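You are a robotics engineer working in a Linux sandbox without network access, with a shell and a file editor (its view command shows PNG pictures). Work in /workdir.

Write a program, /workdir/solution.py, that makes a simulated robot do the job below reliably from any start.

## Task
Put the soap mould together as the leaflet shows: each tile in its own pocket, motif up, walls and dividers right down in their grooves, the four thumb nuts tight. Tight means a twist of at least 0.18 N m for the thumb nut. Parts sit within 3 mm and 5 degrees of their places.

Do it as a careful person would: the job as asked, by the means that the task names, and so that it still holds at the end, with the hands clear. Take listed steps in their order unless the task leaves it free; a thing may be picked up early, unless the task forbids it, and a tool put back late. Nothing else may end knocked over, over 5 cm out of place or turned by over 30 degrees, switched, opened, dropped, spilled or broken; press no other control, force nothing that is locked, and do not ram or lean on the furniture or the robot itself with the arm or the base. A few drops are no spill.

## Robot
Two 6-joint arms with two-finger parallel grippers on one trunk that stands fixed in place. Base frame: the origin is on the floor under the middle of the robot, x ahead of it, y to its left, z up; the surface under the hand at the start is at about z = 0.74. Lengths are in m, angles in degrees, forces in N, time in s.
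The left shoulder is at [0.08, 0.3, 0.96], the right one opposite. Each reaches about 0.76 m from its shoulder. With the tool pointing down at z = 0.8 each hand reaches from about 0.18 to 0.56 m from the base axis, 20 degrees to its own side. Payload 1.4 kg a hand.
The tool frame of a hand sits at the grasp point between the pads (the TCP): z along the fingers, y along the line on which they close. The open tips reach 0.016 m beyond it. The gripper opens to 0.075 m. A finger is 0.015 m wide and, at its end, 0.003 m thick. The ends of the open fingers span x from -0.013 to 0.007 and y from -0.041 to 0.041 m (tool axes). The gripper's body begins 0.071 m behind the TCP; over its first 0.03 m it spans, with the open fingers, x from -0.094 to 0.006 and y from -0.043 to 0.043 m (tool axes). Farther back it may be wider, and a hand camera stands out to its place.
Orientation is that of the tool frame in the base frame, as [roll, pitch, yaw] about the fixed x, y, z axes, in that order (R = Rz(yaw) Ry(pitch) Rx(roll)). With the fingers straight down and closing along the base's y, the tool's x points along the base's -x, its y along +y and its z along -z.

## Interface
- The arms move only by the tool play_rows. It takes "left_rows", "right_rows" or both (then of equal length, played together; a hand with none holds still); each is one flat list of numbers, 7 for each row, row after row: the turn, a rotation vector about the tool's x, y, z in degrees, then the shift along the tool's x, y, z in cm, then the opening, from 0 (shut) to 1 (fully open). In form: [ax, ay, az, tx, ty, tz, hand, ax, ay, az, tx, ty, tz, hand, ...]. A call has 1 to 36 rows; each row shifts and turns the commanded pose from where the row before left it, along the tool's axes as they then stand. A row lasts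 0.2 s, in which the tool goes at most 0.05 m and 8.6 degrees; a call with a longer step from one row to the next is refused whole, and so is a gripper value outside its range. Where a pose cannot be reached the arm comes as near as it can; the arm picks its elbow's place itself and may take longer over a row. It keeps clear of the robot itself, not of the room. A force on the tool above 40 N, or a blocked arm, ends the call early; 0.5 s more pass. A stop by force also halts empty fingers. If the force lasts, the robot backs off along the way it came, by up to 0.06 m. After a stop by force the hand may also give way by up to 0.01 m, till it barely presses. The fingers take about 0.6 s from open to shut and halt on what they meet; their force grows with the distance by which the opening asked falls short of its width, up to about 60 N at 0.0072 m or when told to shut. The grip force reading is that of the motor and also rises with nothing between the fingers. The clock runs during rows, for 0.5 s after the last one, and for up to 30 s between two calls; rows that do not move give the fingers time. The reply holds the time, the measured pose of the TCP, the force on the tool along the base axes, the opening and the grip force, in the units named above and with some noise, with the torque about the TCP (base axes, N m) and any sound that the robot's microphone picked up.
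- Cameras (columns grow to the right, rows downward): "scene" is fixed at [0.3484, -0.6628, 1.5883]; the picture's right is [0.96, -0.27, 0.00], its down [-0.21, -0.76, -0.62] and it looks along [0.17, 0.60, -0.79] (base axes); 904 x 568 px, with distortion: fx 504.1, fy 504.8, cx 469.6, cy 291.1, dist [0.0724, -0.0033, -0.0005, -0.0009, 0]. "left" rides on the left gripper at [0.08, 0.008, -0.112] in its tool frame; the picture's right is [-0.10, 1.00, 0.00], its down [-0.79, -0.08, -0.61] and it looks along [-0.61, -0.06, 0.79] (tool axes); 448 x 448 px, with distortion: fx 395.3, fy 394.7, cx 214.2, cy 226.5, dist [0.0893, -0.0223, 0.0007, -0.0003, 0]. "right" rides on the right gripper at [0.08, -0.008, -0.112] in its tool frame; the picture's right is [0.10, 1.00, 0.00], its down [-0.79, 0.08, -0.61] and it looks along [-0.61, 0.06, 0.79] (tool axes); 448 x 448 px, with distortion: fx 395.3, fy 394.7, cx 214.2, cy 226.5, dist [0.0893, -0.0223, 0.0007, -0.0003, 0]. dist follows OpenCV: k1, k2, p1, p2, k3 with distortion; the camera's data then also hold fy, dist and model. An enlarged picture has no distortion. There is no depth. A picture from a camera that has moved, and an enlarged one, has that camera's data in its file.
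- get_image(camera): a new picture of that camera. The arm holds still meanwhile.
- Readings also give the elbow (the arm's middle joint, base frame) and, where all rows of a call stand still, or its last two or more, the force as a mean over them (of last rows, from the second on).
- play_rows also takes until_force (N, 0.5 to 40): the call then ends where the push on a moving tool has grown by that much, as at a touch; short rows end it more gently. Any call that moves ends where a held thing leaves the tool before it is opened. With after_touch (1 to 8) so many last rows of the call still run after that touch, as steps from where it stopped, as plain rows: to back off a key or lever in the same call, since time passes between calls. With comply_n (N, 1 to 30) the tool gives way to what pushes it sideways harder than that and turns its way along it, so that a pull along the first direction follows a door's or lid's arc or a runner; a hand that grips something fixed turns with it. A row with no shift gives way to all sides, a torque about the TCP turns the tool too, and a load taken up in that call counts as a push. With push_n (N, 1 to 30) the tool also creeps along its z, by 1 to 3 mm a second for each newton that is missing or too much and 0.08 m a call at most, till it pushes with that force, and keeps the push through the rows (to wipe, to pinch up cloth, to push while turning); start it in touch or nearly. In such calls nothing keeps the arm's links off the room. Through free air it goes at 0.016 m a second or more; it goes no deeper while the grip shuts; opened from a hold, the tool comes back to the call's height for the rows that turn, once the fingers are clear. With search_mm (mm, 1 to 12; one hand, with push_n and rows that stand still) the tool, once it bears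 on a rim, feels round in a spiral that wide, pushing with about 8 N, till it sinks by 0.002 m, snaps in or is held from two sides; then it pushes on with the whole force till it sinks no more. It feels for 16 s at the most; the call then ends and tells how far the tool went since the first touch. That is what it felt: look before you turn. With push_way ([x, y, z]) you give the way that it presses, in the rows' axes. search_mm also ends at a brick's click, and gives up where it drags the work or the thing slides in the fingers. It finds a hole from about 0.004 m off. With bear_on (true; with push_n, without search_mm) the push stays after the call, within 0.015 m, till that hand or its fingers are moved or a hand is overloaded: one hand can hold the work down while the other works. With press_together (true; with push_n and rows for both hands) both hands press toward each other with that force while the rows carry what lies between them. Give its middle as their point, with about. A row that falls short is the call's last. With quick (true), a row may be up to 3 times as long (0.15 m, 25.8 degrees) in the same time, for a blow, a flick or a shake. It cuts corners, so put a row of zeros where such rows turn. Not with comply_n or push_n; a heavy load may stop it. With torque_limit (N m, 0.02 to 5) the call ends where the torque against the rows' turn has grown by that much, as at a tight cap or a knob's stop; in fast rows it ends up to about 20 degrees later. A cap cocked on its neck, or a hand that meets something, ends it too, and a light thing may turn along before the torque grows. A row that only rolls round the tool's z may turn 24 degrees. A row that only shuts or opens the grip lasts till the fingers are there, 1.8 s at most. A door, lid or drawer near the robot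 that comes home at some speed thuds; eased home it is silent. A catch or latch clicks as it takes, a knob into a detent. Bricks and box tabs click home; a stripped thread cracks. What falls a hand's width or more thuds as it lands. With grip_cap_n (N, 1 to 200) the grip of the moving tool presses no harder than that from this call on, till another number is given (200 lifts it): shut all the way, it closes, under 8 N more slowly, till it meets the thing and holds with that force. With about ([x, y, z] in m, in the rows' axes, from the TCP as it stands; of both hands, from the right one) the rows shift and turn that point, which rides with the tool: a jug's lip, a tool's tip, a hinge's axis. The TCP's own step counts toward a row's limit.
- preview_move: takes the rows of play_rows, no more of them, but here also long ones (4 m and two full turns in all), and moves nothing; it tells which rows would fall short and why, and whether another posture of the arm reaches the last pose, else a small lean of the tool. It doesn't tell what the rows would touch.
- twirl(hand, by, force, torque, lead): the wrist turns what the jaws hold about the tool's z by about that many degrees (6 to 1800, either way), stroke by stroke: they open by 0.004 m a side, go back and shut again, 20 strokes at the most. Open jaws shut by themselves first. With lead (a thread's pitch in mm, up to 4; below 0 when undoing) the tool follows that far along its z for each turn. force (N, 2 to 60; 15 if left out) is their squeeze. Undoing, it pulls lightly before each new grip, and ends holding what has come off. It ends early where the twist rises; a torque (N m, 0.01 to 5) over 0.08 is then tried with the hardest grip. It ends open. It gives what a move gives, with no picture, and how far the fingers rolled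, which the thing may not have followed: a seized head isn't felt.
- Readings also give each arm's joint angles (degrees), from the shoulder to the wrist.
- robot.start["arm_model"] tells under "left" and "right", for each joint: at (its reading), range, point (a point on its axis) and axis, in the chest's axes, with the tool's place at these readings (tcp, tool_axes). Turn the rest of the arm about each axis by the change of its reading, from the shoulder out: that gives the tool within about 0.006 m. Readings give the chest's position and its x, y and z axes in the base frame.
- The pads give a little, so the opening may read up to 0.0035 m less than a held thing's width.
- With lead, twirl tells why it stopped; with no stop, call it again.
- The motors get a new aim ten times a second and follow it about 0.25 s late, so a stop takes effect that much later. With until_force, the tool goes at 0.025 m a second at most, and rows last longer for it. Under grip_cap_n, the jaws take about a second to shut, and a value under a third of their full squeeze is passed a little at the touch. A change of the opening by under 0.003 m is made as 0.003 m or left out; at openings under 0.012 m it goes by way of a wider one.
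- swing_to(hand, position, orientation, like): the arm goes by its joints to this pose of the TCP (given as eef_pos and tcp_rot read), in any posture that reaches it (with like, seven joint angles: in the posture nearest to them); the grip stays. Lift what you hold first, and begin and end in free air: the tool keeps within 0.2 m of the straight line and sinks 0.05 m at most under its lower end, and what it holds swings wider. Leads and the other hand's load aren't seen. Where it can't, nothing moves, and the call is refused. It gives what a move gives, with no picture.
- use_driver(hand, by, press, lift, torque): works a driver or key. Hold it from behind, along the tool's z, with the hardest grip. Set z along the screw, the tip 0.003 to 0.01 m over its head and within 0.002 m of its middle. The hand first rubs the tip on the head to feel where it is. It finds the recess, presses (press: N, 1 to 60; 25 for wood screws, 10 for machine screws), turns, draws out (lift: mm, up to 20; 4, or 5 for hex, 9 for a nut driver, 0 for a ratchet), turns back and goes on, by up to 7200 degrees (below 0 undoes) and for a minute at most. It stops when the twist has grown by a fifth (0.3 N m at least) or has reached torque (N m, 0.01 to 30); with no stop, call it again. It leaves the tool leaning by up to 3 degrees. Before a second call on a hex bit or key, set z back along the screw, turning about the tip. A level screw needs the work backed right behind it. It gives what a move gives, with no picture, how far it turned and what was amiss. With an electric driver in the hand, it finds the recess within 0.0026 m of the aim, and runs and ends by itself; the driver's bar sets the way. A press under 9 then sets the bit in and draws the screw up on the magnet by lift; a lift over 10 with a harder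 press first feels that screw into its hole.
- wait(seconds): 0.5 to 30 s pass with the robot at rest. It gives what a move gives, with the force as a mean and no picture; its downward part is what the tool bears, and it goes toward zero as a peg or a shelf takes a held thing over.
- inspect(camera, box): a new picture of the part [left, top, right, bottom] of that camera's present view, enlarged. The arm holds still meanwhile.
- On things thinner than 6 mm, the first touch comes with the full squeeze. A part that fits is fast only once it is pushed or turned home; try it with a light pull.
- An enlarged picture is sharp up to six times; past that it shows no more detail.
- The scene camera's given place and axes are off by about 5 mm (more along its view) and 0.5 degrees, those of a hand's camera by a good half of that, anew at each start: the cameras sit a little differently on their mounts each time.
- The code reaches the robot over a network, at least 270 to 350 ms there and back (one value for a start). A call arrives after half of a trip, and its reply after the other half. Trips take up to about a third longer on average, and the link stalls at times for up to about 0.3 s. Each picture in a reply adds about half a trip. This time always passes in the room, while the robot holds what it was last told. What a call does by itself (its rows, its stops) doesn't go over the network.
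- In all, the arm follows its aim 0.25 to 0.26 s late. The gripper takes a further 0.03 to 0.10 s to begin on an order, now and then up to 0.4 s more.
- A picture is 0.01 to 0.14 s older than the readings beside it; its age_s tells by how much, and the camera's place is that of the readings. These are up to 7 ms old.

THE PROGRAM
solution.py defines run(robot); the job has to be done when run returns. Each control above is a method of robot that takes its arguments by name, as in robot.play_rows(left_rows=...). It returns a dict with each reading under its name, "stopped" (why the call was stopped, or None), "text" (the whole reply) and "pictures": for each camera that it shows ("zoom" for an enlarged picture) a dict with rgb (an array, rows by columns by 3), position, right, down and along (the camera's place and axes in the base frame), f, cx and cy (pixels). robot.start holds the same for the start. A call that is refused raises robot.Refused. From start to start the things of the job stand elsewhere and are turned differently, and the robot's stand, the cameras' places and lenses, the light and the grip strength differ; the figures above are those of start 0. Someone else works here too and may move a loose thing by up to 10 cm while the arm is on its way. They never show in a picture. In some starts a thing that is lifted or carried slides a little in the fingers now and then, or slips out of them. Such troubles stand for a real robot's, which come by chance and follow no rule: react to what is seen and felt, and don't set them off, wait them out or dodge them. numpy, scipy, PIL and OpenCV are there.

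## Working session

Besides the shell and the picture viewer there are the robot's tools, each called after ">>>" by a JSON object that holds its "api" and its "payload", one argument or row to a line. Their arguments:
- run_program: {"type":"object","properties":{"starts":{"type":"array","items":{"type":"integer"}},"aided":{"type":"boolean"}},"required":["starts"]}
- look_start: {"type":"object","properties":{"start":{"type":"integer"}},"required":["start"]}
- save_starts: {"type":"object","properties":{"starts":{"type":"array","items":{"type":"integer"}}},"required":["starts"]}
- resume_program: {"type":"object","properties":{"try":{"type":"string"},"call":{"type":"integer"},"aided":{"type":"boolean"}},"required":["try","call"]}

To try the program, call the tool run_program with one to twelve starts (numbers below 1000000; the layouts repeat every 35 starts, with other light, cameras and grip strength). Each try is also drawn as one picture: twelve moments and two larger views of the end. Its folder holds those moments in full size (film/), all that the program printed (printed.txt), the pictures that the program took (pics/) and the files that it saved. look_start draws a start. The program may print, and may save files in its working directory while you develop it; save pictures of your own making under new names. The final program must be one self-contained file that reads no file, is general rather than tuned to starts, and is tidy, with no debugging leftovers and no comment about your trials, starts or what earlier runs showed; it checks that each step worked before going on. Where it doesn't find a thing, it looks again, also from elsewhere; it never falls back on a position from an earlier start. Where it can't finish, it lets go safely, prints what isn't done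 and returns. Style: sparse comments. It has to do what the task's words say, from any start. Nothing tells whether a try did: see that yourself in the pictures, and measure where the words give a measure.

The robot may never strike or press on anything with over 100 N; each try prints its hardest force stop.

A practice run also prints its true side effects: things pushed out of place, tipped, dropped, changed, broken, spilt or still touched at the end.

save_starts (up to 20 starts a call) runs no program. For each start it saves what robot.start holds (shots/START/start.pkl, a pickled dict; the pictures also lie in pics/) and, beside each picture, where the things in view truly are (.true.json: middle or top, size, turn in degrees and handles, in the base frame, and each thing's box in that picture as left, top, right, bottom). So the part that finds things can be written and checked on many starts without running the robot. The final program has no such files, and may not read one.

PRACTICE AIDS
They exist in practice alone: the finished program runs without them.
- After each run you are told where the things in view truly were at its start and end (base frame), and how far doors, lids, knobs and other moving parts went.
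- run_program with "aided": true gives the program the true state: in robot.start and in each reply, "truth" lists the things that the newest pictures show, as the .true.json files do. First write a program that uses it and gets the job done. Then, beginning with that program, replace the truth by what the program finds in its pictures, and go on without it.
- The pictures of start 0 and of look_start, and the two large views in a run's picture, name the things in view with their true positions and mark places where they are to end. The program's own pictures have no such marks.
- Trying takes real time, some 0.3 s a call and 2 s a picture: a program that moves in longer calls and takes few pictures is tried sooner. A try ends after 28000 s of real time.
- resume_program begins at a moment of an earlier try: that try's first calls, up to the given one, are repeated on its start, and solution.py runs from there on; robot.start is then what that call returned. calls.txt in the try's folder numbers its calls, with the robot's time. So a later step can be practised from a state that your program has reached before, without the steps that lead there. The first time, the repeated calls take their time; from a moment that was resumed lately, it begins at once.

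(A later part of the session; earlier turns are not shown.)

```bash
cd /workdir && cat src/40_plan.py
```

```text
# ---------------------------------------------------------------- planning

def grid(*ranges, step):
    axes = [np.linspace(a, b, int(np.ceil((b - a) / step)) + 1) for a, b in ranges]
    return np.array(list(itertools.product(*axes)))


def hull_points(box, step, margin):
    points = grid(*box, step=step)
    points = points[(abs(points[:, :, None] - np.array(box)) < 1e-9).any((1, 2))]
    return np.c_[points, np.full(len(points), margin)]


def gripper_points():
    """Points on a finger and on the rest of the hand, each with the room that it needs."""
    finger = []
    for z in np.r_[15.5:0:-3, -2:-61:-5.5] * MM:
        back, front, thick = (np.interp(-z, -FINGER[:, 0], FINGER[:, i]) for i in (1, 2, 3))
        room = np.interp(z, (-0.04, 0, 0.012), (0.003, 0.001, 0.0005))
        finger += [(x, y, z, room) for x, y in grid((back, front), (0, thick), step=0.0065) if y in (0, thick) or x in (back, front)]
    body = [hull_points([(-0.095, 0.006), (-0.048, 0.048), (-0.1, -0.06)], 0.014, 0.008),
            hull_points([(0.073, 0.097), (-0.02, 0.02), (-0.133, -0.109)], 0.013, 0.008),
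            [(x, 0, -0.132, 0.012) for x in (0.0, 0.02, 0.04, 0.06)],
            [(-0.044, 0, z, 0.045) for z in (-0.12, -0.15, -0.18, -0.21)]]
    return np.array(finger), np.vstack(body)


FINGER_POINTS, BODY_POINTS = gripper_points()
OUTER_POINTS = BODY_POINTS[(abs(BODY_POINTS[:, 1]) > 0.047) | (BODY_POINTS[:, 0] > 0.09) | (BODY_POINTS[:, 3] > 0.01)].astype(np.float32)
PART_POINTS = {kind: hull_points(s.hull[0], 0.007 if kind != 'base' else 0.02, 0) for kind, s in SHAPES.items() if s.size.any()}
LIMB_POINTS = {kind: np.vstack([hull_points(box, 0.035, 0)[:, :3] for box in SHAPES[kind].boxes])
               for kind in ('upper arm', 'forearm', 'wrist', 'hand', 'finger')}


def hand_points(opening, held=None):
    finger = FINGER_POINTS + (0, opening / 2, 0, 0)
    clouds = [finger, finger * (1, -1, 1, 1), BODY_POINTS]
    if held:
        clouds.append(np.c_[apply(held.T, PART_POINTS[held.kind][:, :3]), PART_POINTS[held.kind][:, 3]])
    return np.vstack(clouds)


def box_distance(points, boxes):
    d = np.maximum(boxes[:, :, 0] - points[:, None], points[:, None] - boxes[:, :, 1])
    return (np.linalg.norm(np.maximum(d, 0), axis=2) + np.minimum(d.max(2), 0)).min(1)


def clearance(T, cloud, things, enough=0.012, table=True):
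    """The least room to spare between the points of a cloud at this pose and the things, and the table and the robot's deck."""
    points, need = apply(T, cloud[:, :3]), cloud[:, 3]
    least = min(enough, (points[:, 2] - need).min() - TABLE) if table else enough
    low, high = (points - need[:, None]).min(0), (points + need[:, None]).max(0)
    for thing in [DECK] * table + things:
        W, hull = thing.world, thing.shape.hull
        middle, half = apply(W, hull[0].mean(1)), abs(W[:3, :3]) @ np.ptp(hull[0], axis=1) / 2
        if np.maximum(low - middle - half, middle - half - high).max() < least:
            local = (points - W[:3, 3]) @ W[:3, :3]
            near = box_distance(local, hull) - need < least
            if near.any():
                least = min(least, (box_distance(local[near], thing.shape.boxes) - need[near]).min())
    return least


def apart(some, others):
    """The least room between the limbs of two arms."""
    return min(box_distance(apply(inverse(b.world) @ a.world, LIMB_POINTS[a.kind]), b.shape.boxes).min() for a in some for b in others)


def in_sight(eye, points, things):
    hidden = [blocked(apply(inverse(t.world), eye), apply(inverse(t.world), points), t.shape.boxes) for t in [DECK, *things]]
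    return ~np.any(hidden, 0)


def viewpoints(arm, target, distances, slopes=(25, 85), count=3000):
    """Postures from which the hand's camera sees the target over the fingers, with the directions that it looks in."""
    azimuth, slope, roll = RNG.uniform((-np.pi, slopes[0] * DEG, -np.pi), (np.pi, slopes[1] * DEG, np.pi), (count, 3)).T
    ways = np.c_[np.cos(azimuth) * np.cos(slope), np.sin(azimuth) * np.cos(slope), -np.sin(slope)]
    level = unit(np.cross(ways, UP))
    right = level * np.cos(roll)[:, None] + np.cross(ways, level) * np.sin(roll)[:, None]
    C = np.tile(np.eye(4), (count, 1, 1))
    C[:, :3] = np.stack([right, np.cross(ways, right), ways, target - ways * RNG.uniform(*distances, (count, 1))], -1)
    poses = C @ pose(turn((-0.2, 0, 0))) @ inverse(arm.camera.T)
    postures = arm.solve(poses)
    good = (arm.ease(postures) > 4 * DEG) & (poses[:, 0, 3] > 0.22) & (poses[:, 2, 2] < -0.3)
    return postures[good], ways[good]


def overlooks(arm, targets, distances):
    """Postures for looking at any of the targets from well above everything."""
    postures = viewpoints(arm, RNG.choice(targets, 12000), distances, (40, 88), 12000)[0]
    poses = arm.truly(postures)
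    extremes = poses @ np.array([(0, 0, 0.016, 1), (0.1, 0, -0.11, 1), (-0.096, 0, -0.047, 1), (-0.044, 0, -0.2, 1)]).T
    x, y, z = np.moveaxis(extremes[:, :3], 1, 0)
    return postures[(z.min(1) > TABLE + 0.135) & (x.max(1) < 0.64) & (abs(y * arm.side - 0.21).max(1) < 0.38) & (poses[:, 0, 3] > 0.24)]


CELLS = grid((0.2, 0.9), (-0.66, 0.66), (TABLE + 0.01,) * 2, step=0.03)
CELLS = CELLS[np.hypot(CELLS[:, 0] - 0.06, abs(CELLS[:, 1]) - 0.3) < 0.85]


def coverage(cameras):
    """How well each hand camera's pose sees each cell of the table."""
    rows = []
    for C in cameras:
        x, y, z = apply(inverse(C), CELLS).T
        inside = (abs(x) < 0.5 * z) & (y > -0.52 * z) & (y < z * np.where(abs(x) < 0.2 * z, 0.3, -0.12))
        sight = C[:3, 3] - CELLS
        rows.append(np.minimum(0.4 * sight[:, 2] / (sight ** 2).sum(1), 1) * inside * in_sight(C[:3, 3], CELLS, []))
    return np.array(rows).reshape(-1, len(CELLS))


def lifted(arm, q, height, aside=0j):
    """A posture with the tool at least that high and that far aside, leaning outwards as far as the reach asks for."""
    T = arm.truly(q)
    if T[2, 3] >= height and not aside:
        return q
    T[:3, 3] += aside.real, aside.imag, max(height - T[2, 3], 0)
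    across = np.cross(unit((T[:3, 3] - arm.foot) * (1, 1, 0)), UP)
    leans = np.r_[0:60:3, -3:-30:-3] * DEG
    postures = arm.solve([about(T[:3, 3], across * lean) @ T for lean in leans])
    return postures[(np.minimum(arm.ease(postures), min(arm.ease(q), 3 * DEG)) - 0.02 * abs(leans)).argmax()]


def lookout(arm, T):
    """A pose near this one that the arm reaches, and from which the robot's deck does not hide what is under the hand."""
    spot, out = np.r_[T[0, 3] - 0.03, T[1, 3], TABLE], unit((T[:3, 3] - arm.foot) * (1, 1, 0))
    leans = [np.array([0, a, 0]) for a in range(0, 31, 5)] + [np.cross(out, UP) * a for a in (2, 4, 7, 10)]
    poses = np.array([about(T[:3, 3], lean * DEG) @ T for lean in sorted(leans, key=np.linalg.norm)])
    for pose_, ease in zip(poses, arm.ease(arm.solve(poses))):
        if ease > 0 and in_sight((pose_ @ arm.camera.T)[:3, 3], spot[None], [])[0]:
            return pose_
    return T


def low_road(arm, goal, things, outline):
    """Postures that take a nut, which rolls far if it falls, just over the table and away from its edges to where it has to rise."""
    cloud, poses = hand_points(arm.opening, arm.held), arm.truly(np.linspace(arm.q, goal, 9))
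    start = raised(poses[0], TABLE + SKIM - apply(poses[0], cloud[:, :3])[:, 2].min())
    climb, whole = max(poses[-1, 2, 3] - start[2, 3], 0), np.unwrap([yaw_of(T @ inverse(start)) for T in poses])[-1]
    if gap(start, poses[0])[0] > 0.015 or (poses[-1] @ inverse(start))[2, 2] < 0.95:
        return []
    first, last, count = planar(start)[0], planar(poses[-1])[0], 400
    scatter = lambda radius: RNG.uniform(0, radius, count) * np.exp(2j * np.pi * RNG.random(count))
    foot = last + scatter(0.13) * (climb > 0.02)
    spots = np.c_[np.full(count, first), (first + foot) / 2 + scatter(0.15), foot, foot, np.full(count, last)]
    yaws = whole * np.c_[np.zeros(count), np.sort(np.minimum(RNG.uniform(0, 1.5, (count, 2)), 1))[:, (0, 1, 1)], np.ones(count)]
    spots[0, :4], yaws[0, :4] = first, 0
    exposure = np.exp(overhang(outline, (0, 0), spots.ravel(), 0).reshape(spots.shape) / 0.1)
    lengths = abs(np.diff(spots)) + 0.1 * abs(np.diff(yaws)) + (0, 0, climb, 0)
    risk = (lengths * (exposure[:, 1:] + exposure[:, :-1])) @ (2 * SKIM + climb * np.array([0, 0, 0.5, 1]))
    room = clearance(start, cloud, things)
    for i in itertools.takewhile(bool, np.argsort(risk)):
        bends = [flat(spot.real, spot.imag, 0, yaw) @ shift(-first.real, -first.imag) @ start for spot, yaw in zip(spots[i, 1:3], yaws[i, 1:3])]
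        way = line(start, bends[0], 0.015, 8 * DEG) + line(*bends, 0.015, 8 * DEG)
        if all(clearance(T, cloud, things) > min(SKIM, room + 0.25 * gap(T, start)[0]) - 0.002 for T in RNG.permutation(way)):
            postures = arm.solve(way)
            if arm.ease(postures).min() > 0 and abs(np.diff(postures, axis=0, prepend=[arm.q])).max() < 20 * DEG:
                return list(postures)
    return []


def route(arm, start, goal, things):
    """Postures that lead to the goal over everything; what is carried stays low, if need be by a detour."""
    cloud, ends = hand_points(max(arm.asked, arm.opening), arm.held), arm.truly(np.array([start, goal]))
    if gap(*ends)[0] < 0.015 and abs(goal - start).max() < 10 * DEG:
        return [goal]
    rooms, best = [clearance(T, cloud, things) for T in ends], (np.inf, [goal])
    detours = np.r_[0, np.outer((0.05, 0.1), np.exp(1j * np.pi / 4 * np.arange(8))).ravel()[:16 * bool(arm.held)]]
    for height, aside in itertools.product((0.05, 0.065, 0.08, 0.1, 0.125, 0.15, 0.18, 0.21, 0.25), detours):
        cost = least = height + 0.25 * abs(aside)
        if least < best[0]:
            up, down = (lifted(arm, q, TABLE + height) for q in (start, goal))
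            middle = lifted(arm, (up + down) / 2, 0, aside)
            x, y = arm.truly(middle)[:2, 3]
            if aside and (arm.ease(middle) < 0 or not 0.24 < x < 0.6 or abs(y) > 0.52):
                continue
            way = [start, up, middle, down, goal]
            fine = [np.linspace(a, b, int(abs(b - a) @ (0.5, 0.5, 0.4, 0.3, 0.3, 0.2) / 0.012) + 2) for a, b in zip(way, way[1:])]
            for T in RNG.permutation(arm.truly(np.vstack(fine))):
                wanted = min(0.015, *(room + 0.25 * gap(T, end)[0] - 0.002 for room, end in zip(rooms, ends)))
                cost = max(cost, least + (20 if arm.held else 80) * (wanted - clearance(T, cloud, things, 0.015)))
                if cost > best[0]:
                    break
            else:
                best = cost, [q for q, last in zip(way[1:], way) if abs(q - last).max() > 1e-6]
    return best[1]


# ---------------------------------------------------------------- taking parts and giving them to their places

# For each kind: the fingertips' height over its underside, their places along it, and how far the tool may lean across it.
GRIPS = {'tile': (7, (0, 8, 16), 0), 'long wall': (29, (0, 14, 45, 60), 24), 'end wall': (31, (0, 15, 30), 20),
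         'long divider': (33, (0, 14, 45), 4), 'cross divider': (33, (18, 32, 45), 4), 'bar': (2, (0, 15, 30, 50), 0),
         'nut': (3.2, (0,), 0)}
# How far a part travels straight down into its place.
ENTRY = {'tile': 0.0054, 'long wall': 0.071, 'end wall': 0.05, 'long divider': 0.05, 'cross divider': 0.05, 'bar': 0.021,
         'nut': 0.0046}
HOVER, SKIM = 0.03, 0.011
TIPS = corners([(-0.005, 0.0065), (-0.0024, 0.0024), (0.0155, 0.0155)])


def tip_pose(yaw, tilt, point, depth=0.0):
    """The tool's pose with the fingers, that far up from their tips, over a point and their lowest corner at its height."""
    T = downward(yaw, tilt)
    T[:3, 3] = np.array(point) - np.r_[apply(T, TIPS.mean(0) - UP * depth)[:2], apply(T, TIPS)[:, 2].min()]
    return T


def nut_rest(incline):
    """A nut's pose over the origin when its axis leans by this angle."""
    T = pose(turn((incline, 0, 0)))
    return inverse(stance(Thing('nut', T))[0]) @ T


def stance(thing):
    """The frame under the middle of a thing as it lies, and its size in that frame."""
    W, size = thing.world, thing.shape.size
    if thing.kind == 'nut':
        heights = W[2, 3] + W[2, 2] * NUT_RIMS[:, 1] + np.outer((-1, 1), NUT_RIMS[:, 0]) * np.hypot(*W[2, :2])
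        return flat(*apply(W, NUT_HEAD)[:2], heights.min(), yaw_of(W)), np.r_[size[:2], np.ptp(heights)]
    up = 1 if abs(W[2, 1]) > abs(W[2, 2]) * (2.1 if 'divider' in thing.kind else 1) else 2
    z = W[:3, up] * np.sign(W[2, up])
    return pose(np.c_[W[:3, 0], np.cross(z, W[:3, 0]), z], apply(W, UP * size[2] / 2) - z * size[up] / 2), size[[0, 3 - up, up]]


def upright(thing):
    return thing.world[2, 2] > (0.43 if 'divider' in thing.kind else 0.71)


def propped(thing):
    """Whether a plate stands on its edge and leans on something."""
    return thing.parent is None and not grounded(thing) and stance(thing)[1][2] > 0.03


@functools.lru_cache(maxsize=None)
def grasps_of(kind, height, fallen):
    """Poses of the tool in the frame under a part, and how bad each is."""
    ends = np.arange(SHAPES[kind].size[0] / 2 / MM - 5, GRIPS[kind][1][-1] + 5, -12)[:3 * (fallen and kind != 'nut')]
    places = sorted({side * place for place in (*GRIPS[kind][1], *ends) for side in (1, -1)})
    yaws, tilts = (0, 180), range(-25, 46, 5)
    if kind == 'nut':
        yaws, tilts = (range(0, 360, 30), range(-40, 46, 5)) if fallen else (range(0, 360, 20), range(-15, 36, 10))
    options = list(itertools.product(yaws, tilts, places))
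    depth, scale = 0.006 * (kind == 'nut'), 8 if kind == 'tile' else 25
    poses = [tip_pose(yaw * DEG, tilt * DEG, (place * MM, 0, height * MM), depth) for yaw, tilt, place in options]
    return np.array(poses), np.array([((tilt - 5) / 20) ** 2 + (place / scale) ** 2 for _, tilt, place in options])


def off_deck(poses, margin):
    """Whether the hand stays that far from the front of the robot's deck at these poses."""
    front, top = apply(DECK.world, DECK.shape.boxes[0, :, 1])[::2]
    good = np.ones(poses.shape[:-2], bool)
    near = poses[..., 0, 3] < front + 0.24
    x, z = np.moveaxis(poses[near][:, ::2, :3].astype(np.float32) @ OUTER_POINTS[:, :3].T + poses[near][:, ::2, 3:], 1, 0)
    good[near] = (np.maximum(x - front, z - top) - OUTER_POINTS[:, 3]).min(1, initial=1) > margin
    return good


def strain(arm, poses, rise, slack=0.0):
    """How awkward it is for the arm to be at these poses and that much above them."""
    q = arm.solve(np.array([poses, raised(poses, rise)]))
    ease = arm.ease(q).min(0)
    good = (ease > -slack) & off_deck(poses, -0.1 * slack) & off_deck(arm.forward(q[0]), -0.004 - 0.1 * slack)
    stretch = np.maximum(STRAIGHTEST + 14 * DEG - q[..., 2].min(0), 0) / (4.5 * DEG)
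    return np.where(good, (np.maximum(20 * DEG - ease, 0) / (10 * DEG)) ** 2 + stretch ** 2 + ((q[0, ..., 4] - np.pi / 2) / 0.9) ** 2, np.inf)


def whim(part, count=None):
    """Random costs that vary the ways to handle a part after several attempts."""
< truncated lines 270-356 >
...part, things), 40))
    takes = list(itertools.islice(plans(taker, part, things, goals, entry, offered=True), 60)) if gives else []
    meetings = np.array([pose(turn(unit(RNG.normal(size=3)) * np.pi * RNG.random() ** 0.4), p) @ shift(z=-part.shape.size[2] / 2)
                         for p in RNG.uniform((0.38, -0.14, TABLE + 0.11), (0.55, 0.14, TABLE + 0.27), (3000, 3))])

    @functools.lru_cache(maxsize=None)
    def ease(way):
        return way.arm.ease(way.arm.solve([meetings @ way.grasp, meetings @ way.grasp @ shift(z=-0.05)])).min(0)

    tried = 0
    for give, take in sorted(itertools.product(gives, takes), key=lambda pair: pair[0].cost + pair[1].cost):
        hand = hand_things(give.grasp, give.width) + hand_things(give.grasp, give.opening)
        if min(clearance(shift(z=9) @ take.grasp, hand_points(w), [Thing(t.kind, shift(z=9) @ t.T) for t in hand])
               for w in (take.width, take.opening)) < 0.003:
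            continue
        both = np.minimum(ease(give), ease(take))
        for i in np.argsort(meetings[:, 2, 3] - np.minimum(both, 16 * DEG))[:30]:
            if both[i] > 8 * DEG and clearance(meetings[i], PART_POINTS[part.kind], [t for t in things if t is not part], 0.02) > 0.015 and all(
                    clearance(meetings[i] @ a.grasp, hand_points(a.opening), things + b.arm.limbs(b.arm.solve(meetings[i] @ b.grasp))) > 0.01
                    for a, b in ((give, take), (take, give))):
                return give, take, meetings[i]
        tried += 1
        if tried == 15:
            break
    return None


class Slot:
    """A place in the base's frame: what goes there, and the poses that it may have."""

    def __init__(self, name, x, y, z, *yaws):
        self.name, self.kind = name, 'tile' if name in POCKETS else name
        self.poses = [flat(x * MM, y * MM, z * MM, yaw * DEG) for yaw in yaws]
        self.part, self.tight = None, False

    @property
    def done(self):
        return self.part is not None and (self.tight or self.kind != 'nut')


NUT_SEAT, PITCH = (PLATE + 60) * MM, MM / (2 * np.pi)


def leaflet():
    return [
        [Slot(colour, x, y, PLATE - POCKET_DEPTH, 90, -90) for colour, (x, y) in sorted(POCKETS.items(), key=lambda p: abs(p[1][0]))],
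        [Slot('long wall', 0, y, PLATE, 180 * (y > 0)) for y in (83.5, -83.5)],
        [Slot('end wall', x, 0, PLATE, np.sign(x) * 90) for x in (89, -89)],
        [Slot('long divider', 0, 0, PLATE, 0, 180)],
        [Slot('cross divider', x, 0, PLATE, 90, -90) for x in (28.5, -28.5)],
        [Slot('bar', x, 0, PLATE + 50, 90, -90) for x in (104, -104)],
        [Slot('nut', x, y, STUD_TOP - ENTRY['nut'] / MM, *range(0, 360, 20)) for x, y in STUDS],
    ]


def nut_pose(nut, yaw, tilt):
    return tip_pose(yaw, tilt, nut.world[:3, 3] + UP * GRIPS['nut'][0] * MM, 0.006)


def strokes(arms, nut):
    """The arm and tilt that turn a nut farthest in one stroke; the headings at which strokes begin and end, and the hand comes down."""
    options = []
    for arm, tilt, bend in itertools.product(arms, np.array([0, 8, 15, 22, 30, 36]) * DEG, (8 * DEG, 14 * DEG)):
        yaws = np.angle(planar(nut.world)[0] - complex(*arm.foot[:2])) + np.arange(150, -150, -3) * DEG
        poses = np.array([nut_pose(nut, yaw, tilt) for yaw in yaws])
        q = arm.solve([poses, raised(poses, HOVER)])
        on, over = arm.ease(q)
        good = (on > 4 * DEG) & (q[0, :, 2] > STRAIGHTEST + bend) & off_deck(poses, 0.003)
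        for fine, run in itertools.groupby(range(len(yaws)), good.__getitem__):
            run = list(run)
            entry = max(run[:len(run) // 2 + 1], key=lambda i: min(over[i], 5 * DEG))
            if fine and len(run) > 10 and over[entry] > -2 * DEG:
                worth = 3 * DEG * len(run) - 1.5 * tilt + 6 * bend + 0.3 * whim(nut)
                options.append((worth, arm, tilt, yaws[run[0]], yaws[run[-1]], yaws[entry]))
    if not options:
        raise Trouble('no hand can turn a nut there')
    return max(options, key=lambda option: option[0])[1:]


# ---------------------------------------------------------------- moving things about on the table (places are complex numbers)

def planar(T):
    return complex(T[0, 3], T[1, 3]), yaw_of(T)


def footprint(thing):
    F, size = stance(thing)
    return apply(F, grid((-size[0] / 2, size[0] / 2), (-size[1] / 2, size[1] / 2), (0, 0), step=0.012))[:, :2] @ (1, 1j)


def gaps(size, spots, yaws, things):
    """The gaps between each thing and a rectangle at each of these places."""
    rows = np.zeros((len(things), len(spots)))
    for row, thing in zip(rows, things):
        local = (footprint(thing) - spots[:, None]) * np.exp(-1j * (yaws + 0 * spots.real))[:, None]
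        row[:] = np.hypot(np.maximum(abs(local.real) - size[0] / 2, 0), np.maximum(abs(local.imag) - size[1] / 2, 0)).min(1)
    return rows


def border(things):
    """The outline, anticlockwise, of the part of the table that the things lie on, with a margin to the left and right."""
    points = np.concatenate([footprint(t) + side for t in things for side in (0.05j, -0.05j)])
    return cv2.convexHull(np.c_[points.real, points.imag].astype(np.float32))[:, 0] @ (1, 1j)


def overhang(outline, size, spots, yaws):
    ends = spots[:, None] + np.exp(1j * (yaws + 0 * spots.real))[:, None] * (np.array(rectangle(*size[:2])) @ (1, 1j))
    sides = np.roll(outline, -1) - outline
    return -((ends[..., None] - outline) * np.conj(sides) / abs(sides)).imag.min((1, 2))


def awkwardness(arms, kind, spots, yaws, limit=0.48):
    """How hard it is to reach a part at these places: the tool can lean out along the part, but not across it."""
    out = np.array([spots - complex(*arm.foot[:2]) for arm in arms])
    gain = 0.035 if kind == 'nut' else 0.14 * abs(np.cos(np.angle(out) - yaws)) ** 1.3
    return (np.maximum((abs(out) - gain).min(0) - limit, 0) / 0.012) ** 2 + (np.maximum(0.3 - spots.real, 0) / 0.015) ** 2


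def trouble_of_moving(things):
    return np.array([1e4 if t.parent else {'nut': 2, 'tile': 3, 'bar': 8, 'end wall': 15, 'long wall': 15}.get(t.kind, 1e4) for t in things])


def base_target(base, needs, things, outline):
    """A place for the base at which the arms reach all the open slots, and the things that are in the way there."""
    here, yaw = planar(base.world)
    spots = np.r_[here, RNG.uniform((0.38, -0.09), (0.56, 0.09), (2500, 2)) @ (1, 1j)]
    yaws = yaw + np.r_[0, RNG.uniform(-1, 1, 2500)]
    cost = 4 * (spots != here) + abs(spots - here) / 0.1 + abs(yaws - yaw) / 0.5
    cost += (np.maximum(overhang(outline, base.shape.size, spots, yaws) - 0.012, 0) / 0.003) ** 2
    cost += (np.maximum(0.42 - spots.real, 0) / 0.015) ** 2
    for slot, detours in needs:
        offset, angle = planar(slot.poses[0])
        hard = {arm: awkwardness([arm], slot.kind, spots + offset * np.exp(1j * yaws), yaws + angle) for arm in detours}
        cost += np.min([hard[arm] + 5 * np.maximum(hard[arm] - 7, 0) + detours[arm] for arm in detours], 0)
    best = np.r_[0, np.argsort(cost)[:1000]]
    spots, yaws, cost = spots[best], yaws[best], cost[best]
    room = np.array([gaps(base.shape.size, here + s * (spots - here), yaw + s * (yaws - yaw), things) for s in np.linspace(0, 1, 9)])
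    blocking = (room.min(0) < np.minimum(0.01, room[0] - 0.003)) | (room[-1] < np.minimum(0.014, room[0] - 0.003))
    i = (cost + trouble_of_moving(things) @ blocking).argmin()
    return flat(spots[i].real, spots[i].imag, TABLE, yaws[i]), [t for t, b in zip(things, blocking[:, i]) if b]


def base_drag(arms, base, target, studs, opening, things):
    """For each hand a stud to pinch and the tool's pose there, such that together they can take the base to the target."""
    path = np.array([between(base.world, target, s) for s in np.linspace(0, 1, 5)])
    attitudes = list(itertools.product(np.arange(-60, 61, 15) * DEG, np.arange(0, 46, 7.5) * DEG))
    options = {arm: [] for arm in arms}
    for arm, stud in itertools.product(arms, studs):
        poses = np.array([[tip_pose(yaw, tilt, apply(B, stud), 0.007) for yaw, tilt in attitudes] for B in path])
        cost = strain(arm, poses, HOVER).max(0) + [(tilt / 0.4) ** 2 + (yaw + 0.15 * arm.side) ** 2 for yaw, tilt in attitudes]
        for i in np.argsort(cost)[:20]:
            if cost[i] < np.inf and all(clearance(T, hand_points(opening), things + [Thing('base', B)]) > 0.002 for T, B in zip(poses[:, i], path)):
                stages = [*poses[::-2, i], *raised(poses[::4, i], 0.04)]
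                options[arm].append((cost[i], stud, poses[0, i], [arm.limbs(arm.solve(T))[1:] + hand_things(T, opening) for T in stages]))
    lopsided = lambda one, other: np.hypot(*(one + other)[:2]) / 0.1
    for pair in sorted(itertools.product(*options.values()), key=lambda pair: pair[0][0] + pair[1][0] + lopsided(pair[0][1], pair[1][1])):
        (_, one, _, left), (_, other, _, right) = pair
        if one is not other and all(apart(a, b) > 0.018 and apart(b, a) > 0.018 for a, b in zip(left, right)):
            return {arm: option[1:3] for arm, option in zip(arms, pair)}
    return None


def free_places(part, things, outline, cost_of):
    """Poses on the table for a part as it lies, with room round them; the cheapest first."""
    F, size = stance(part)
    spots, yaws = RNG.uniform((0.25, -0.58), (0.58, 0.58), (3000, 2)) @ (1, 1j), RNG.uniform(-np.pi, np.pi, 3000)
    cost = cost_of(spots, yaws) + abs(spots - planar(F)[0]) / 0.15 + (np.maximum(0.34 - spots.real, 0) / 0.03) ** 2
    cost += 0.4 * wrap(yaws - yaw_of(F)) ** 2
    cost += (np.maximum(overhang(outline, size, spots, yaws) - 0.005, 0) / 0.004) ** 2
    others = [t for t in things if t is not part]
    wanted = np.array([0.06 if t.kind == 'base' else 0.04 if stance(t)[1][2] > 0.03 else 0.025 for t in others])[:, None]
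    room = gaps(size, spots, yaws, others)
    cost += np.where(room.min(0) > 0.012, ((np.maximum(1 - room / wanted, 0) / 0.2) ** 2).max(0), np.inf)
    return [flat(spots[i].real, spots[i].imag, TABLE, yaws[i]) @ inverse(F) @ part.world for i in np.argsort(cost)[:40] if cost[i] < 50]


def touching(arm, points, count):
    """Poses in which the shut fingertips' lowest corner is at one of the points."""
    spots = RNG.choice(points, count)
    azimuth, tilt, roll = RNG.uniform((-0.7, 0, -2), (0.7, 0.95, 2), (count, 3)).T
    azimuth += np.arctan2(*(spots - arm.foot).T[1::-1])
    poses = np.array([downward(a, t) @ flat(0, 0, 0, r) for a, t, r in zip(azimuth, tilt, roll)])
    tips = poses[:, :3, :3] @ TIPS.T
    poses[:, :3, 3] = spots - tips[np.arange(count), :, tips[:, 2].argmin(1)]
    return poses, tilt


def contacts(arm, thing, riders):
    """Points for the fingertips behind a divider or an end, with the way to pull from there, or on top, with none."""
    F, size = stance(thing)
    if riders:
        back = F[:3, 1] * np.sign(F[:3, 1] @ (F[:3, 3] - arm.foot))
        first = min((t.world[:3, 3] - F[:3, 3]) @ back for t in riders)
        if first < 0.02:
            yield np.array([F[:3, 3] + back * (first + d) + UP * 0.041 + F[:3, 0] * s
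                            for d in (0.016, 0.02, 0.024) for s in (-0.006, 0, 0.006)]), complex(*-back[:2])
    for end in () if grounded(thing) else (1, -1):
        points = apply(F, grid((0.008, 0.016), (-0.008, 0.008), (0, 0), step=0.004) * end + size / 2 * (end, 0, 1))
        yield np.maximum(np.vstack([points - UP * depth for depth in (0.008, 0.011)]), (0, -1, TABLE + 0.002)), complex(*-end * F[:2, 0])
    inner = size[:2] / 2 - np.minimum(size[:2] / 2, (0.022, 0.01))
    patch = grid(*np.outer(np.minimum(inner, 0.008), (-1, 1)), (size[2],) * 2, step=0.004)
    for x, y in itertools.product(*(np.arange(-n, n + 1) * 0.037 for n in inner // 0.037)):
        yield apply(F, patch + (x, y, 0)), 0


def trailing(lever, radius, pulls):
    """How far a thing's middle moves, and how far it turns, when it is dragged by a point at this lever."""
    angle = np.angle(lever * np.conj(pulls))
    turns = 2 * np.arctan(np.tan(angle / 2) * np.exp(-abs(lever * pulls) / (radius ** 2 + abs(lever) ** 2))) - angle
    return pulls + lever * (1 - np.exp(1j * turns)), turns


def slide_plan(arm, thing, riders, points, hook, things, outline, cost_of):
    """A lower cost; the touch with shut fingers at one of the points and the move that give it; what is in the way."""
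    poses, tilt = touching(arm, points, 4000)
    start, effort, cloud = strain(arm, poses, 0.02), (tilt / 0.35) ** 2, hand_points(0)
    good = np.argsort(start + effort)[:min(np.isfinite(start).sum(), 700)]
    if not len(good):
        return None
    poses, start, effort = poses[good], start[good], effort[good]
    F, size = stance(thing)
    here, yaw = planar(F)
    others = [t for t in things if t is not thing and t not in riders]
    headings = np.angle(hook) + RNG.uniform(-1, 1, 1500) * (np.pi if not hook else 0.3 * bool(riders))
    pulls = np.r_[0, RNG.uniform(0.02, 0.24, 1500) * np.exp(1j * headings)]
    lever = (complex(*points.mean(0)[:2]) - here) * (not hook)
    course = [trailing(lever, np.hypot(*size[:2]) / 2, s * pulls) for s in np.linspace(0, 1, 9)]
    moves, turns = course[-1]
    room = np.min([[gaps(stance(t)[1], planar(stance(t)[0])[0] + m, yaw + a, others) for m, a in course] for t in [thing] + riders], 0)
    blocking = room.min(0) < np.minimum(0.012, room[0] - 0.002)
    crowding = np.where(blocking, 0, np.maximum(0.03 - room[-1], 0) / 0.01).max(0) ** 2
    cost = cost_of(moves, turns) + abs(pulls) / 0.15 + 3 * abs(turns) + crowding + trouble_of_moving(others) @ blocking
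    cost += 0 if grounded(thing) else 9 * np.exp(-abs(moves) / 0.04)
    beyond = overhang(outline, size, here + moves, yaw + turns)
    cost[beyond > max(beyond[0], 0) + 0.02] = np.inf
    free = functools.lru_cache(None)(lambda i: clearance(raised(poses[i], 0.003), cloud, things) > (0.003 if hook else 0.001))
    better = [k for k in np.argsort(cost) if cost[k] < 0.8 * cost[0] - 0.5]
    for k in [better[int(rank) - 1] for rank in np.unique(np.geomspace(1, len(better), 24).round())] if better else ():
        staying = [t for t, b in zip(others, blocking[:, k]) if not b]
        pull = np.array([pulls[k].real, pulls[k].imag, 0])
        if not grounded(thing) and in_sight(F[:3, 3] + 99 * (pull + UP * 0.4 * abs(pulls[k])), inner_points(thing), staying).mean() < 0.9:
            continue
        ways = np.array([shift(*s * pull) @ poses for s in (0.25, 0.5, 0.75, 1)])
        total = np.maximum(strain(arm, ways[1::2], 0.02).max(0), start) + effort
        for i in itertools.islice(filter(free, np.argsort(total)[:np.isfinite(total).sum()]), 12):
            if all(clearance(T, cloud, [DECK, *staying], table=False) > 0.004 for T in ways[:, i]):
                move = shift(moves[k].real, moves[k].imag) @ about(F[:3, 3], UP * turns[k])
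                return cost[k] + total[i] / 4 + abs(lever) / 0.05, inverse(thing.world) @ poses[i], move, [t for t in others if t not in staying]
    return None
```

```bash
cd /workdir && cat src/70_hands.py
```

```text
# ---------------------------------------------------------------- what the hands do

def spiral(part, T, radius, rows):
    """Poses that circle in on this one; a long part is also turned to and fro."""
    middle, length = (T @ part.T)[:3, 3], part.shape.size[0]
    twist = UP * 1.2 / length * (length > 0.1)
    return [shift(r * np.cos(k), r * np.sin(k)) @ about(middle, twist * r * np.sin(0.6 * k)) @ T
            for r, k in zip(np.linspace(radius, 0, rows), np.arange(rows) * np.pi / 4 + RNG.uniform(0, 6))]


class Hands(Lookout):
    def press(self, arm, poses, force):
        """Lets the tool creep straight down, till it pushes with that force, while it goes through these poses."""
        path = self.rig.reachable(arm, poses + [raised(poses[-1], -0.01)])
        way = arm.read[:3, :3].T @ unit(path.pop()[:3, 3] - path[-1][:3, 3])
        return self.rig.play({arm: path}, push_n=force, push_way=way.tolist())

    def rise(self, arm, height=HOVER):
        """Lifts the tool straight up, as far as the arm can."""
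        start = arm.tool.T
        for _ in range(3):
            risen = arm.tool.T[2, 3] - start[2, 3]
            poses = line(raised(start, risen), raised(start, height), 0.015)
            poses = poses[:np.r_[arm.ease(arm.solve(poses)) > -6 * DEG, False].argmin()]
            if poses and risen < height - 0.007:
                self.rig.follow({arm: self.rig.reachable(arm, poses)})

    def withdraw(self, arms):
        """Takes these hands, all at once, up from the table or back from the other hand, and turns their arms outwards."""
        paths = {}
        for arm in arms:
            q = arm.solve(arm.tool.T @ shift(z=-0.05))
            if arm.tool.T[2, 3] < TABLE + 0.15 or arm.ease(q) < 0:
                q = lifted(arm, arm.q, TABLE + 0.15)
            paths[arm] = self.rig.rows_through(arm, [q, q - (0.25, 0, 0, 0, 0, 0)], 0.02)
        self.rig.follow(paths)

    def approach(self, arm, thing, target, opening):
        """Brings the tool over a pose that is tied to a thing, and corrects it by what the hand's camera shows."""
        self.use(arm)
        self.swing(arm, lookout(arm, raised(target(), HOVER)), opening)
        for reach in (5, 2, 2):
            self.sight(arm, thing, reach)
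            hover = lookout(arm, raised(target(), HOVER))
            if gap(arm.tool.T, hover)[0] < 0.003:
                break
            self.rig.move(arm, hover)
        return target()

    def close(self, way):
        arm, part = way.arm, way.part
        self.rig.grip({arm: 0}, grip_cap_n=200)
        if not max(-0.004, -0.6 * way.width) < arm.opening - way.width < 0.002:
            self.rig.grip({arm: way.opening})
            raise Trouble(f'the fingers missed the {part.name}')
        part.attach(arm.tool)
        middle = apply(part.T, UP * part.shape.size[2] / 2)
        across = part.T[:3, :3] @ way.grasp[:3, 1]
        part.T = shift(y=-middle[1]) @ about(middle, np.cross(across, (0, 1, 0))) @ part.T
        arm.held, arm.way, arm.width, arm.tries = part, way, arm.opening, 0

    def release(self, arm, spare=0.004):
        part, arm.held = arm.held, None
        self.rig.grip({arm: arm.width + 0.001 + spare})
        part.attach(None)

    def pick(self, way):
        arm, part, rig = way.arm, way.part, self.rig
        part.handled += 1
        F, size = stance(part)
        depth = size[2] + 0.003 - apply(inverse(F) @ way.pick(), TIPS)[:, 2].min()
        clear = lambda: shift(*depth * stance(part)[0][:3, 2]) @ way.pick()
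        self.approach(arm, part, lambda: raised(clear(), -depth), way.opening)
        T, F = way.pick(), stance(part)[0]
        rig.settle(arm, clear(), 0.001, tries=2)
        rig.move(arm, T, step=0.012)
        rig.settle(arm, T, 0.0012, tries=2)
        if gap(arm.tool.T, T)[0] > 0.004:
            raise Trouble(f'the hand does not get down to the {part.name}')
        in_mould = not gaps(size, np.array([planar(F)[0]]), planar(F)[1], [self.base]).any()
        if propped(part):
            part.T = about(F[:3, 3], F[:3, 0] * way.lean) @ part.T
            rig.move(arm, part.T @ way.grasp, step=0.006)
        self.close(way)
        self.rise(arm, SKIM if part.kind == 'nut' and upright(part) else max(HOVER, in_mould * (ENTRY[part.kind] + 0.01)))

    def put_down(self, arm, goal, blindly=False):
        part = arm.held
        self.swing(arm, raised(goal @ inverse(part.T), 0.06 if blindly else SKIM if part.kind == 'nut' else 0.02))
        if not blindly:
            self.watch([arm], part, 1, mould=False)
        T = goal @ inverse(part.T)
        self.rig.play({arm: self.rig.rows_along(arm, [raised(T, 0.008), raised(T, -0.001)], 0.005)}, until_force=18)
        if not blindly:
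            self.rig.settle(arm, T, 0.002, tries=1)
        self.release(arm, 0.008)
        part.T = flat(*part.T[:2, 3], 0, 0) @ shift(*-goal[:2, 3]) @ goal
        self.rise(arm)
        if part.kind == 'nut' and goal[2, 2] < 0.9:
            self.lose(part)
            self.search()
        else:
            part.T = stance(part)[0] if part.kind == 'nut' else part.T
            self.sight(arm, part)

    def hand_over(self, give, take, meeting):
        giver, taker, part, rig = give.arm, take.arm, give.part, self.rig
        self.pick(give)
        self.swing(giver, meeting @ give.grasp)
        self.swing(taker, part.world @ take.grasp @ shift(z=-0.05), take.opening)
        for doubt, back in ((1, 0.025), (0.5, 0)):
            self.watch([giver, taker], part, doubt, mould=False)
            rig.settle(taker, part.world @ take.grasp @ shift(z=-back), 0.0012, tries=2)
        self.close(take)
        giver.held = None
        rig.grip({giver: give.opening})
        rig.move(giver, giver.tool.T @ shift(z=-0.05))
        self.park(giver)

    def misfit(self, part, where):
        """How far the corners of the part's underside are beside their places, and how high the lowest and the highest are."""
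        points = corners(part.shape.hull[0])[::2] * (part.kind != 'nut')
        off = apply(inverse(self.base.world @ where) @ part.world, points) - points
        return abs(off[:, :2]).max(), off[:, 2].min(), off[:, 2].max()

    def seated(self, part, where):
        aside, low, high = self.misfit(part, where)
        return aside < 0.004 and low < 0.0035 and high < min(0.55 * ENTRY[part.kind], 0.005)

    def fix(self, part, slot, where):
        slot.part, part.parent, part.T = part, self.base, where.copy()

    def holding(self, arm, where, height):
        """The tool's pose that has its part that high over a place, as level as the arm's reach allows."""
        goal = self.base.world @ where
        tilt = np.cross(UP, (inverse(goal) @ arm.held.world)[:3, 2])
        return arm.first_reached([raised(goal @ pose(turn(share * tilt)) @ inverse(arm.held.T), height) for share in (0, 0.3, 0.6, 1)])

    def place(self, arm, slot, where):
        """Sets a part over its place while both cameras watch, dips it till it enters, and then works it home."""
        rig, part, entry = self.rig, arm.held, ENTRY[slot.kind]
        tool_at = functools.partial(self.holding, arm, where)
        self.use(arm)
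        self.swing(arm, arm.first_reached([tool_at(entry + height) for height in (0.012, 0.008, 0.005)]))
        arms = [arm] + [rig.other(arm)] * self.observe(rig.other(arm), self.base.world @ where, part)
        self.watch(arms, part, 1)
        for height in (0.008, 0.005, 0.005):
            rig.follow({arm: rig.way_in(arm, tool_at(entry + height))})
            self.watch(arms, part, 0.5)
            if self.misfit(part, where)[0] < 0.0015:
                break
        if part.name != slot.name:
            raise Trouble(f'the tile in the hand turns out to be {part.name}')
        dips = pushes = 0
        reached = np.inf
        while not self.seated(part, where):
            aside, low, high = self.misfit(part, where)
            entered = aside < 0.004 and high < entry - (0.0015 if high - low < 0.005 else 0.01)
            nearly = dips + pushes > 2 and aside < 0.004 and low < 0.0035 and high < entry
            if entered and pushes > 3 and high < entry / 2 or part.kind == 'tile' and nearly:
                break
            if dips > 10 or pushes > 5 or arm.pivoted() > 25 * DEG:
                raise Trouble(f'the {part.name} does not go home')
            if entered and high < reached - 0.004:
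                depth = entry - 0.014 if high > entry - 0.008 > 0.03 else -0.002
                rig.play({arm: rig.rows_along(arm, [tool_at(depth)], 0.005)}, until_force=18)
                reached = high
            elif entered:
                pushes += 1
                self.press(arm, spiral(part, tool_at((low + high) / 2), min(0.001 * pushes, 0.003), 16), 8)
            elif part.kind == 'tile' and aside < 0.004 and dips % 3:
                level = lambda T: flat(*T[:2, 3], 0, yaw_of(T))
                self.press(arm, spiral(part, level(self.base.world @ where) @ inverse(level(part.world)) @ arm.tool.T, 0.005, 32), 6)
                dips += 1
            else:
                if dips:
                    rig.trim(arm, 0.7, low < entry + 0.0015)
                over, under = tool_at(entry + 0.003), tool_at(entry - 0.005)
                dip = line(over, under, 0.003) + spiral(part, under, 0.003, 20 * (dips % 3 == 2))
                rig.play({arm: rig.way_in(arm, over) + rig.reachable(arm, dip)})
                dips, reached = dips + 1, np.inf
            self.watch(arms, part, 0.6)
        self.release(arm, 0.003)
        part.T = raised(self.base.world @ where, max(self.misfit(part, where)[1] - 0.004, 0) / 2)
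        self.rise(arm)
        part.attach(self.base)
        self.watch(arms, part, 0.6)
        if not self.seated(part, where):
            part.attach(None)
            raise Trouble(f'the {part.name} does not sit right')
        self.fix(part, slot, where)

    def follow_nut(self, arm, nut):
        """Fits the mould, with the nut on its stud, to a new picture."""
        mould, before = [self.base] + self.riders(self.base), nut.T
        view = self.rig.look(arm)
        for k in (1, 3):
            priors = {nut: spread((0, 0, 1), 0), self.base: on_table(3 * k, 1.2 * k), arm.tool: spread(0.7, 0.15)}
            fit = Fit([view], mould, priors, self.things, spacing=3)
            if fit.search([self.base, arm.tool], mould, 4000 * k).search([nut], [nut], 100).refine().support()[0] > 0.41 + 0.01 * k * k:
                arm.keep_fix()
                nut.T = before
                return
            fit.undo()
        self.lose(self.base)
        raise Trouble('the mould is not where it was')

    def tighten(self, slot):
        """Spins a nut most of the way down with a light grip, then turns it with the full grip till it resists."""
        rig, nut = self.rig, slot.part
        nut.handled += 1
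        arm, tilt, first, last, entry = strokes(rig.arms, nut)
        turning = lambda a, b, step: rig.reachable(arm, [raised(nut_pose(nut, yaw, tilt), (yaw - a) * PITCH if yaw <= a else 0.012)
                                                         for yaw in np.linspace(a, b, int(abs(a - b) / step) + 2)])
        twist = lambda: rig.reply[arm.name + '_moment'][2]
        self.use(arm)
        self.swing(arm, raised(nut_pose(nut, entry, tilt), HOVER), 0.042)
        self.follow_nut(arm, nut)
        rig.move(arm, raised(nut_pose(nut, entry, tilt), 0.015), nut_pose(nut, entry, tilt), step=0.012)
        start, idle = entry, [0.1]
        for _ in range(int(11 * 2 * np.pi / (first - last)) + 3):
            if gap(arm.tool.T, nut_pose(nut, start, tilt))[0] > 0.025:
                raise Trouble('a finger has caught on the mould')
            rig.settle(arm, nut_pose(nut, start, tilt), 0.0018, 0, tries=1)
            rig.settle(arm, nut_pose(nut, start, tilt), 0.0035, 0, tries=1)
            if gap(arm.tool.T, nut_pose(nut, start, tilt))[0] > 0.006:
                raise Trouble('the fingers do not get round the nut')
            arm.asked, yaw = 0, last
            spinning = nut.T[2, 3] + (last - start) * PITCH > NUT_SEAT + 0.0004
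            if spinning:
                stopped = rig.play({arm: turning(start, last, 13 * DEG)}, quick=True, grip_cap_n=12)
                idle.append(twist())
            else:
                rig.grip({arm: 0}, grip_cap_n=200)
                ends = np.linspace(start, last, int((start - last) / (40 * DEG)) + 2)
                for begin, yaw in zip(ends, ends[1:]):
                    stopped = rig.play({arm: turning(begin, yaw, 5 * DEG)[1:]}, onward=True, torque_limit=0.45)
                    slot.tight = 'torque' in (stopped or '') or twist() > max(np.median(idle), 0.1) + 0.26
                    if slot.tight or stopped:
                        break
            if stopped:
                yaw = last + (yaw_of(arm.tool.T @ inverse(nut_pose(nut, last, tilt))) + 0.3) % (2 * np.pi) - 0.3
            elif arm.opening < 0.018:
                slot.part, slot.tight = None, False
                self.lose(nut)
                raise Trouble('the nut is not on its stud')
            nut.T[2, 3] = NUT_SEAT if stopped else max(nut.T[2, 3] + (yaw - start) * PITCH, NUT_SEAT)
            start = entry if slot.tight else first
            if stopped or not spinning:
                rig.grip({arm: 0.042})
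            arm.asked = 0.042
            rig.follow({arm: turning(yaw, start, 22 * DEG)}, onward=True, quick=True)
            if slot.tight:
                return self.rise(arm)
            self.follow_nut(arm, nut)
        raise Trouble('a nut does not get tight')

    def slide(self, arm, thing, touch, move, hook):
        """Moves a thing along the table with the shut fingertips, which either press on it or reach behind it."""
        rig = self.rig
        thing.handled += 1
        T = self.approach(arm, thing, lambda: thing.world @ touch, 0)
        rig.move(arm, raised(T, HOVER), raised(T, 0.002), step=0.012)
        tips = apply(T, TIPS).mean(0)
        pull = apply(move, tips) - tips
        if hook:
            rig.move(arm, shift(*pull + 0.012 * unit(pull)) @ T, step=0.008)
            rig.move(arm, shift(*pull) @ T, step=0.008)
        else:
            self.press(arm, [T] * 5 + line(T, shift(*pull + 0.005 * unit(pull)) @ T, 0.008), 8 if thing is self.rack else 5)
        thing.T = move @ thing.T
        self.rise(arm)
        if grounded(thing):
            self.sight(arm, thing, 12)
        else:
            self.lose(thing)
            self.search()

    def drag_base(self, target):
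        """Pinches a stud, or if need be a nut, with each hand and takes the base as far towards the target as there is a way."""
        rig, base = self.rig, self.base
        height = max([0.062] + [t.T[2, 3] + t.shape.size[2] + 0.002 for t in self.riders(base) if t.kind != 'nut'])
        for (nuts, opening), share in itertools.product(((False, 0.026), (True, 0.042)), (1, 0.6, 0.3)):
            goal = between(base.world, target, share)
            studs = [np.r_[slot.poses[0][:2, 3], height] for slot in self.steps[-1] if nuts or not slot.part]
            grips = base_drag(rig.arms, base, goal, studs, opening, self.around(base, *self.riders(base)))
            if grips:
                break
        else:
            return
        for slot in self.steps[-1]:
            slot.tight &= not any(np.allclose(slot.poses[0][:2, 3], stud[:2]) for stud, _ in grips.values())
        self.use(rig.left)
        planned = base.world
        at = lambda arm, B: shift(*apply(B, grips[arm][0]) - apply(planned, grips[arm][0])) @ grips[arm][1]
        for arm in rig.arms:
            self.swing(arm, raised(at(arm, base.world), 0.045), opening)
            self.sight(arm, base)
        for rise in (0.033, 0):
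            rig.follow({arm: rig.rows_along(arm, [raised(at(arm, base.world), rise)], 0.012) for arm in rig.arms})
        rig.grip({arm: 0 for arm in rig.arms}, grip_cap_n=15)
        if not all(0.002 < arm.opening < opening - 0.015 for arm in rig.arms):
            raise Trouble('the fingers missed a stud')
        way = line(base.world, goal, 0.009, 3 * DEG)
        base.T = goal
        for poses in (way, [goal] * 2, [goal] * 2):
            rig.follow({arm: rig.reachable(arm, [at(arm, B) for B in poses]) for arm in rig.arms})
            if all(gap(arm.tool.T, at(arm, goal))[0] < 0.004 for arm in rig.arms):
                break
        rig.grip({arm: opening for arm in rig.arms})
        rig.follow({arm: rig.rows_along(arm, [raised(at(arm, goal), 0.045)], 0.015) for arm in rig.arms})
        self.sight(rig.right, base, 10)
```

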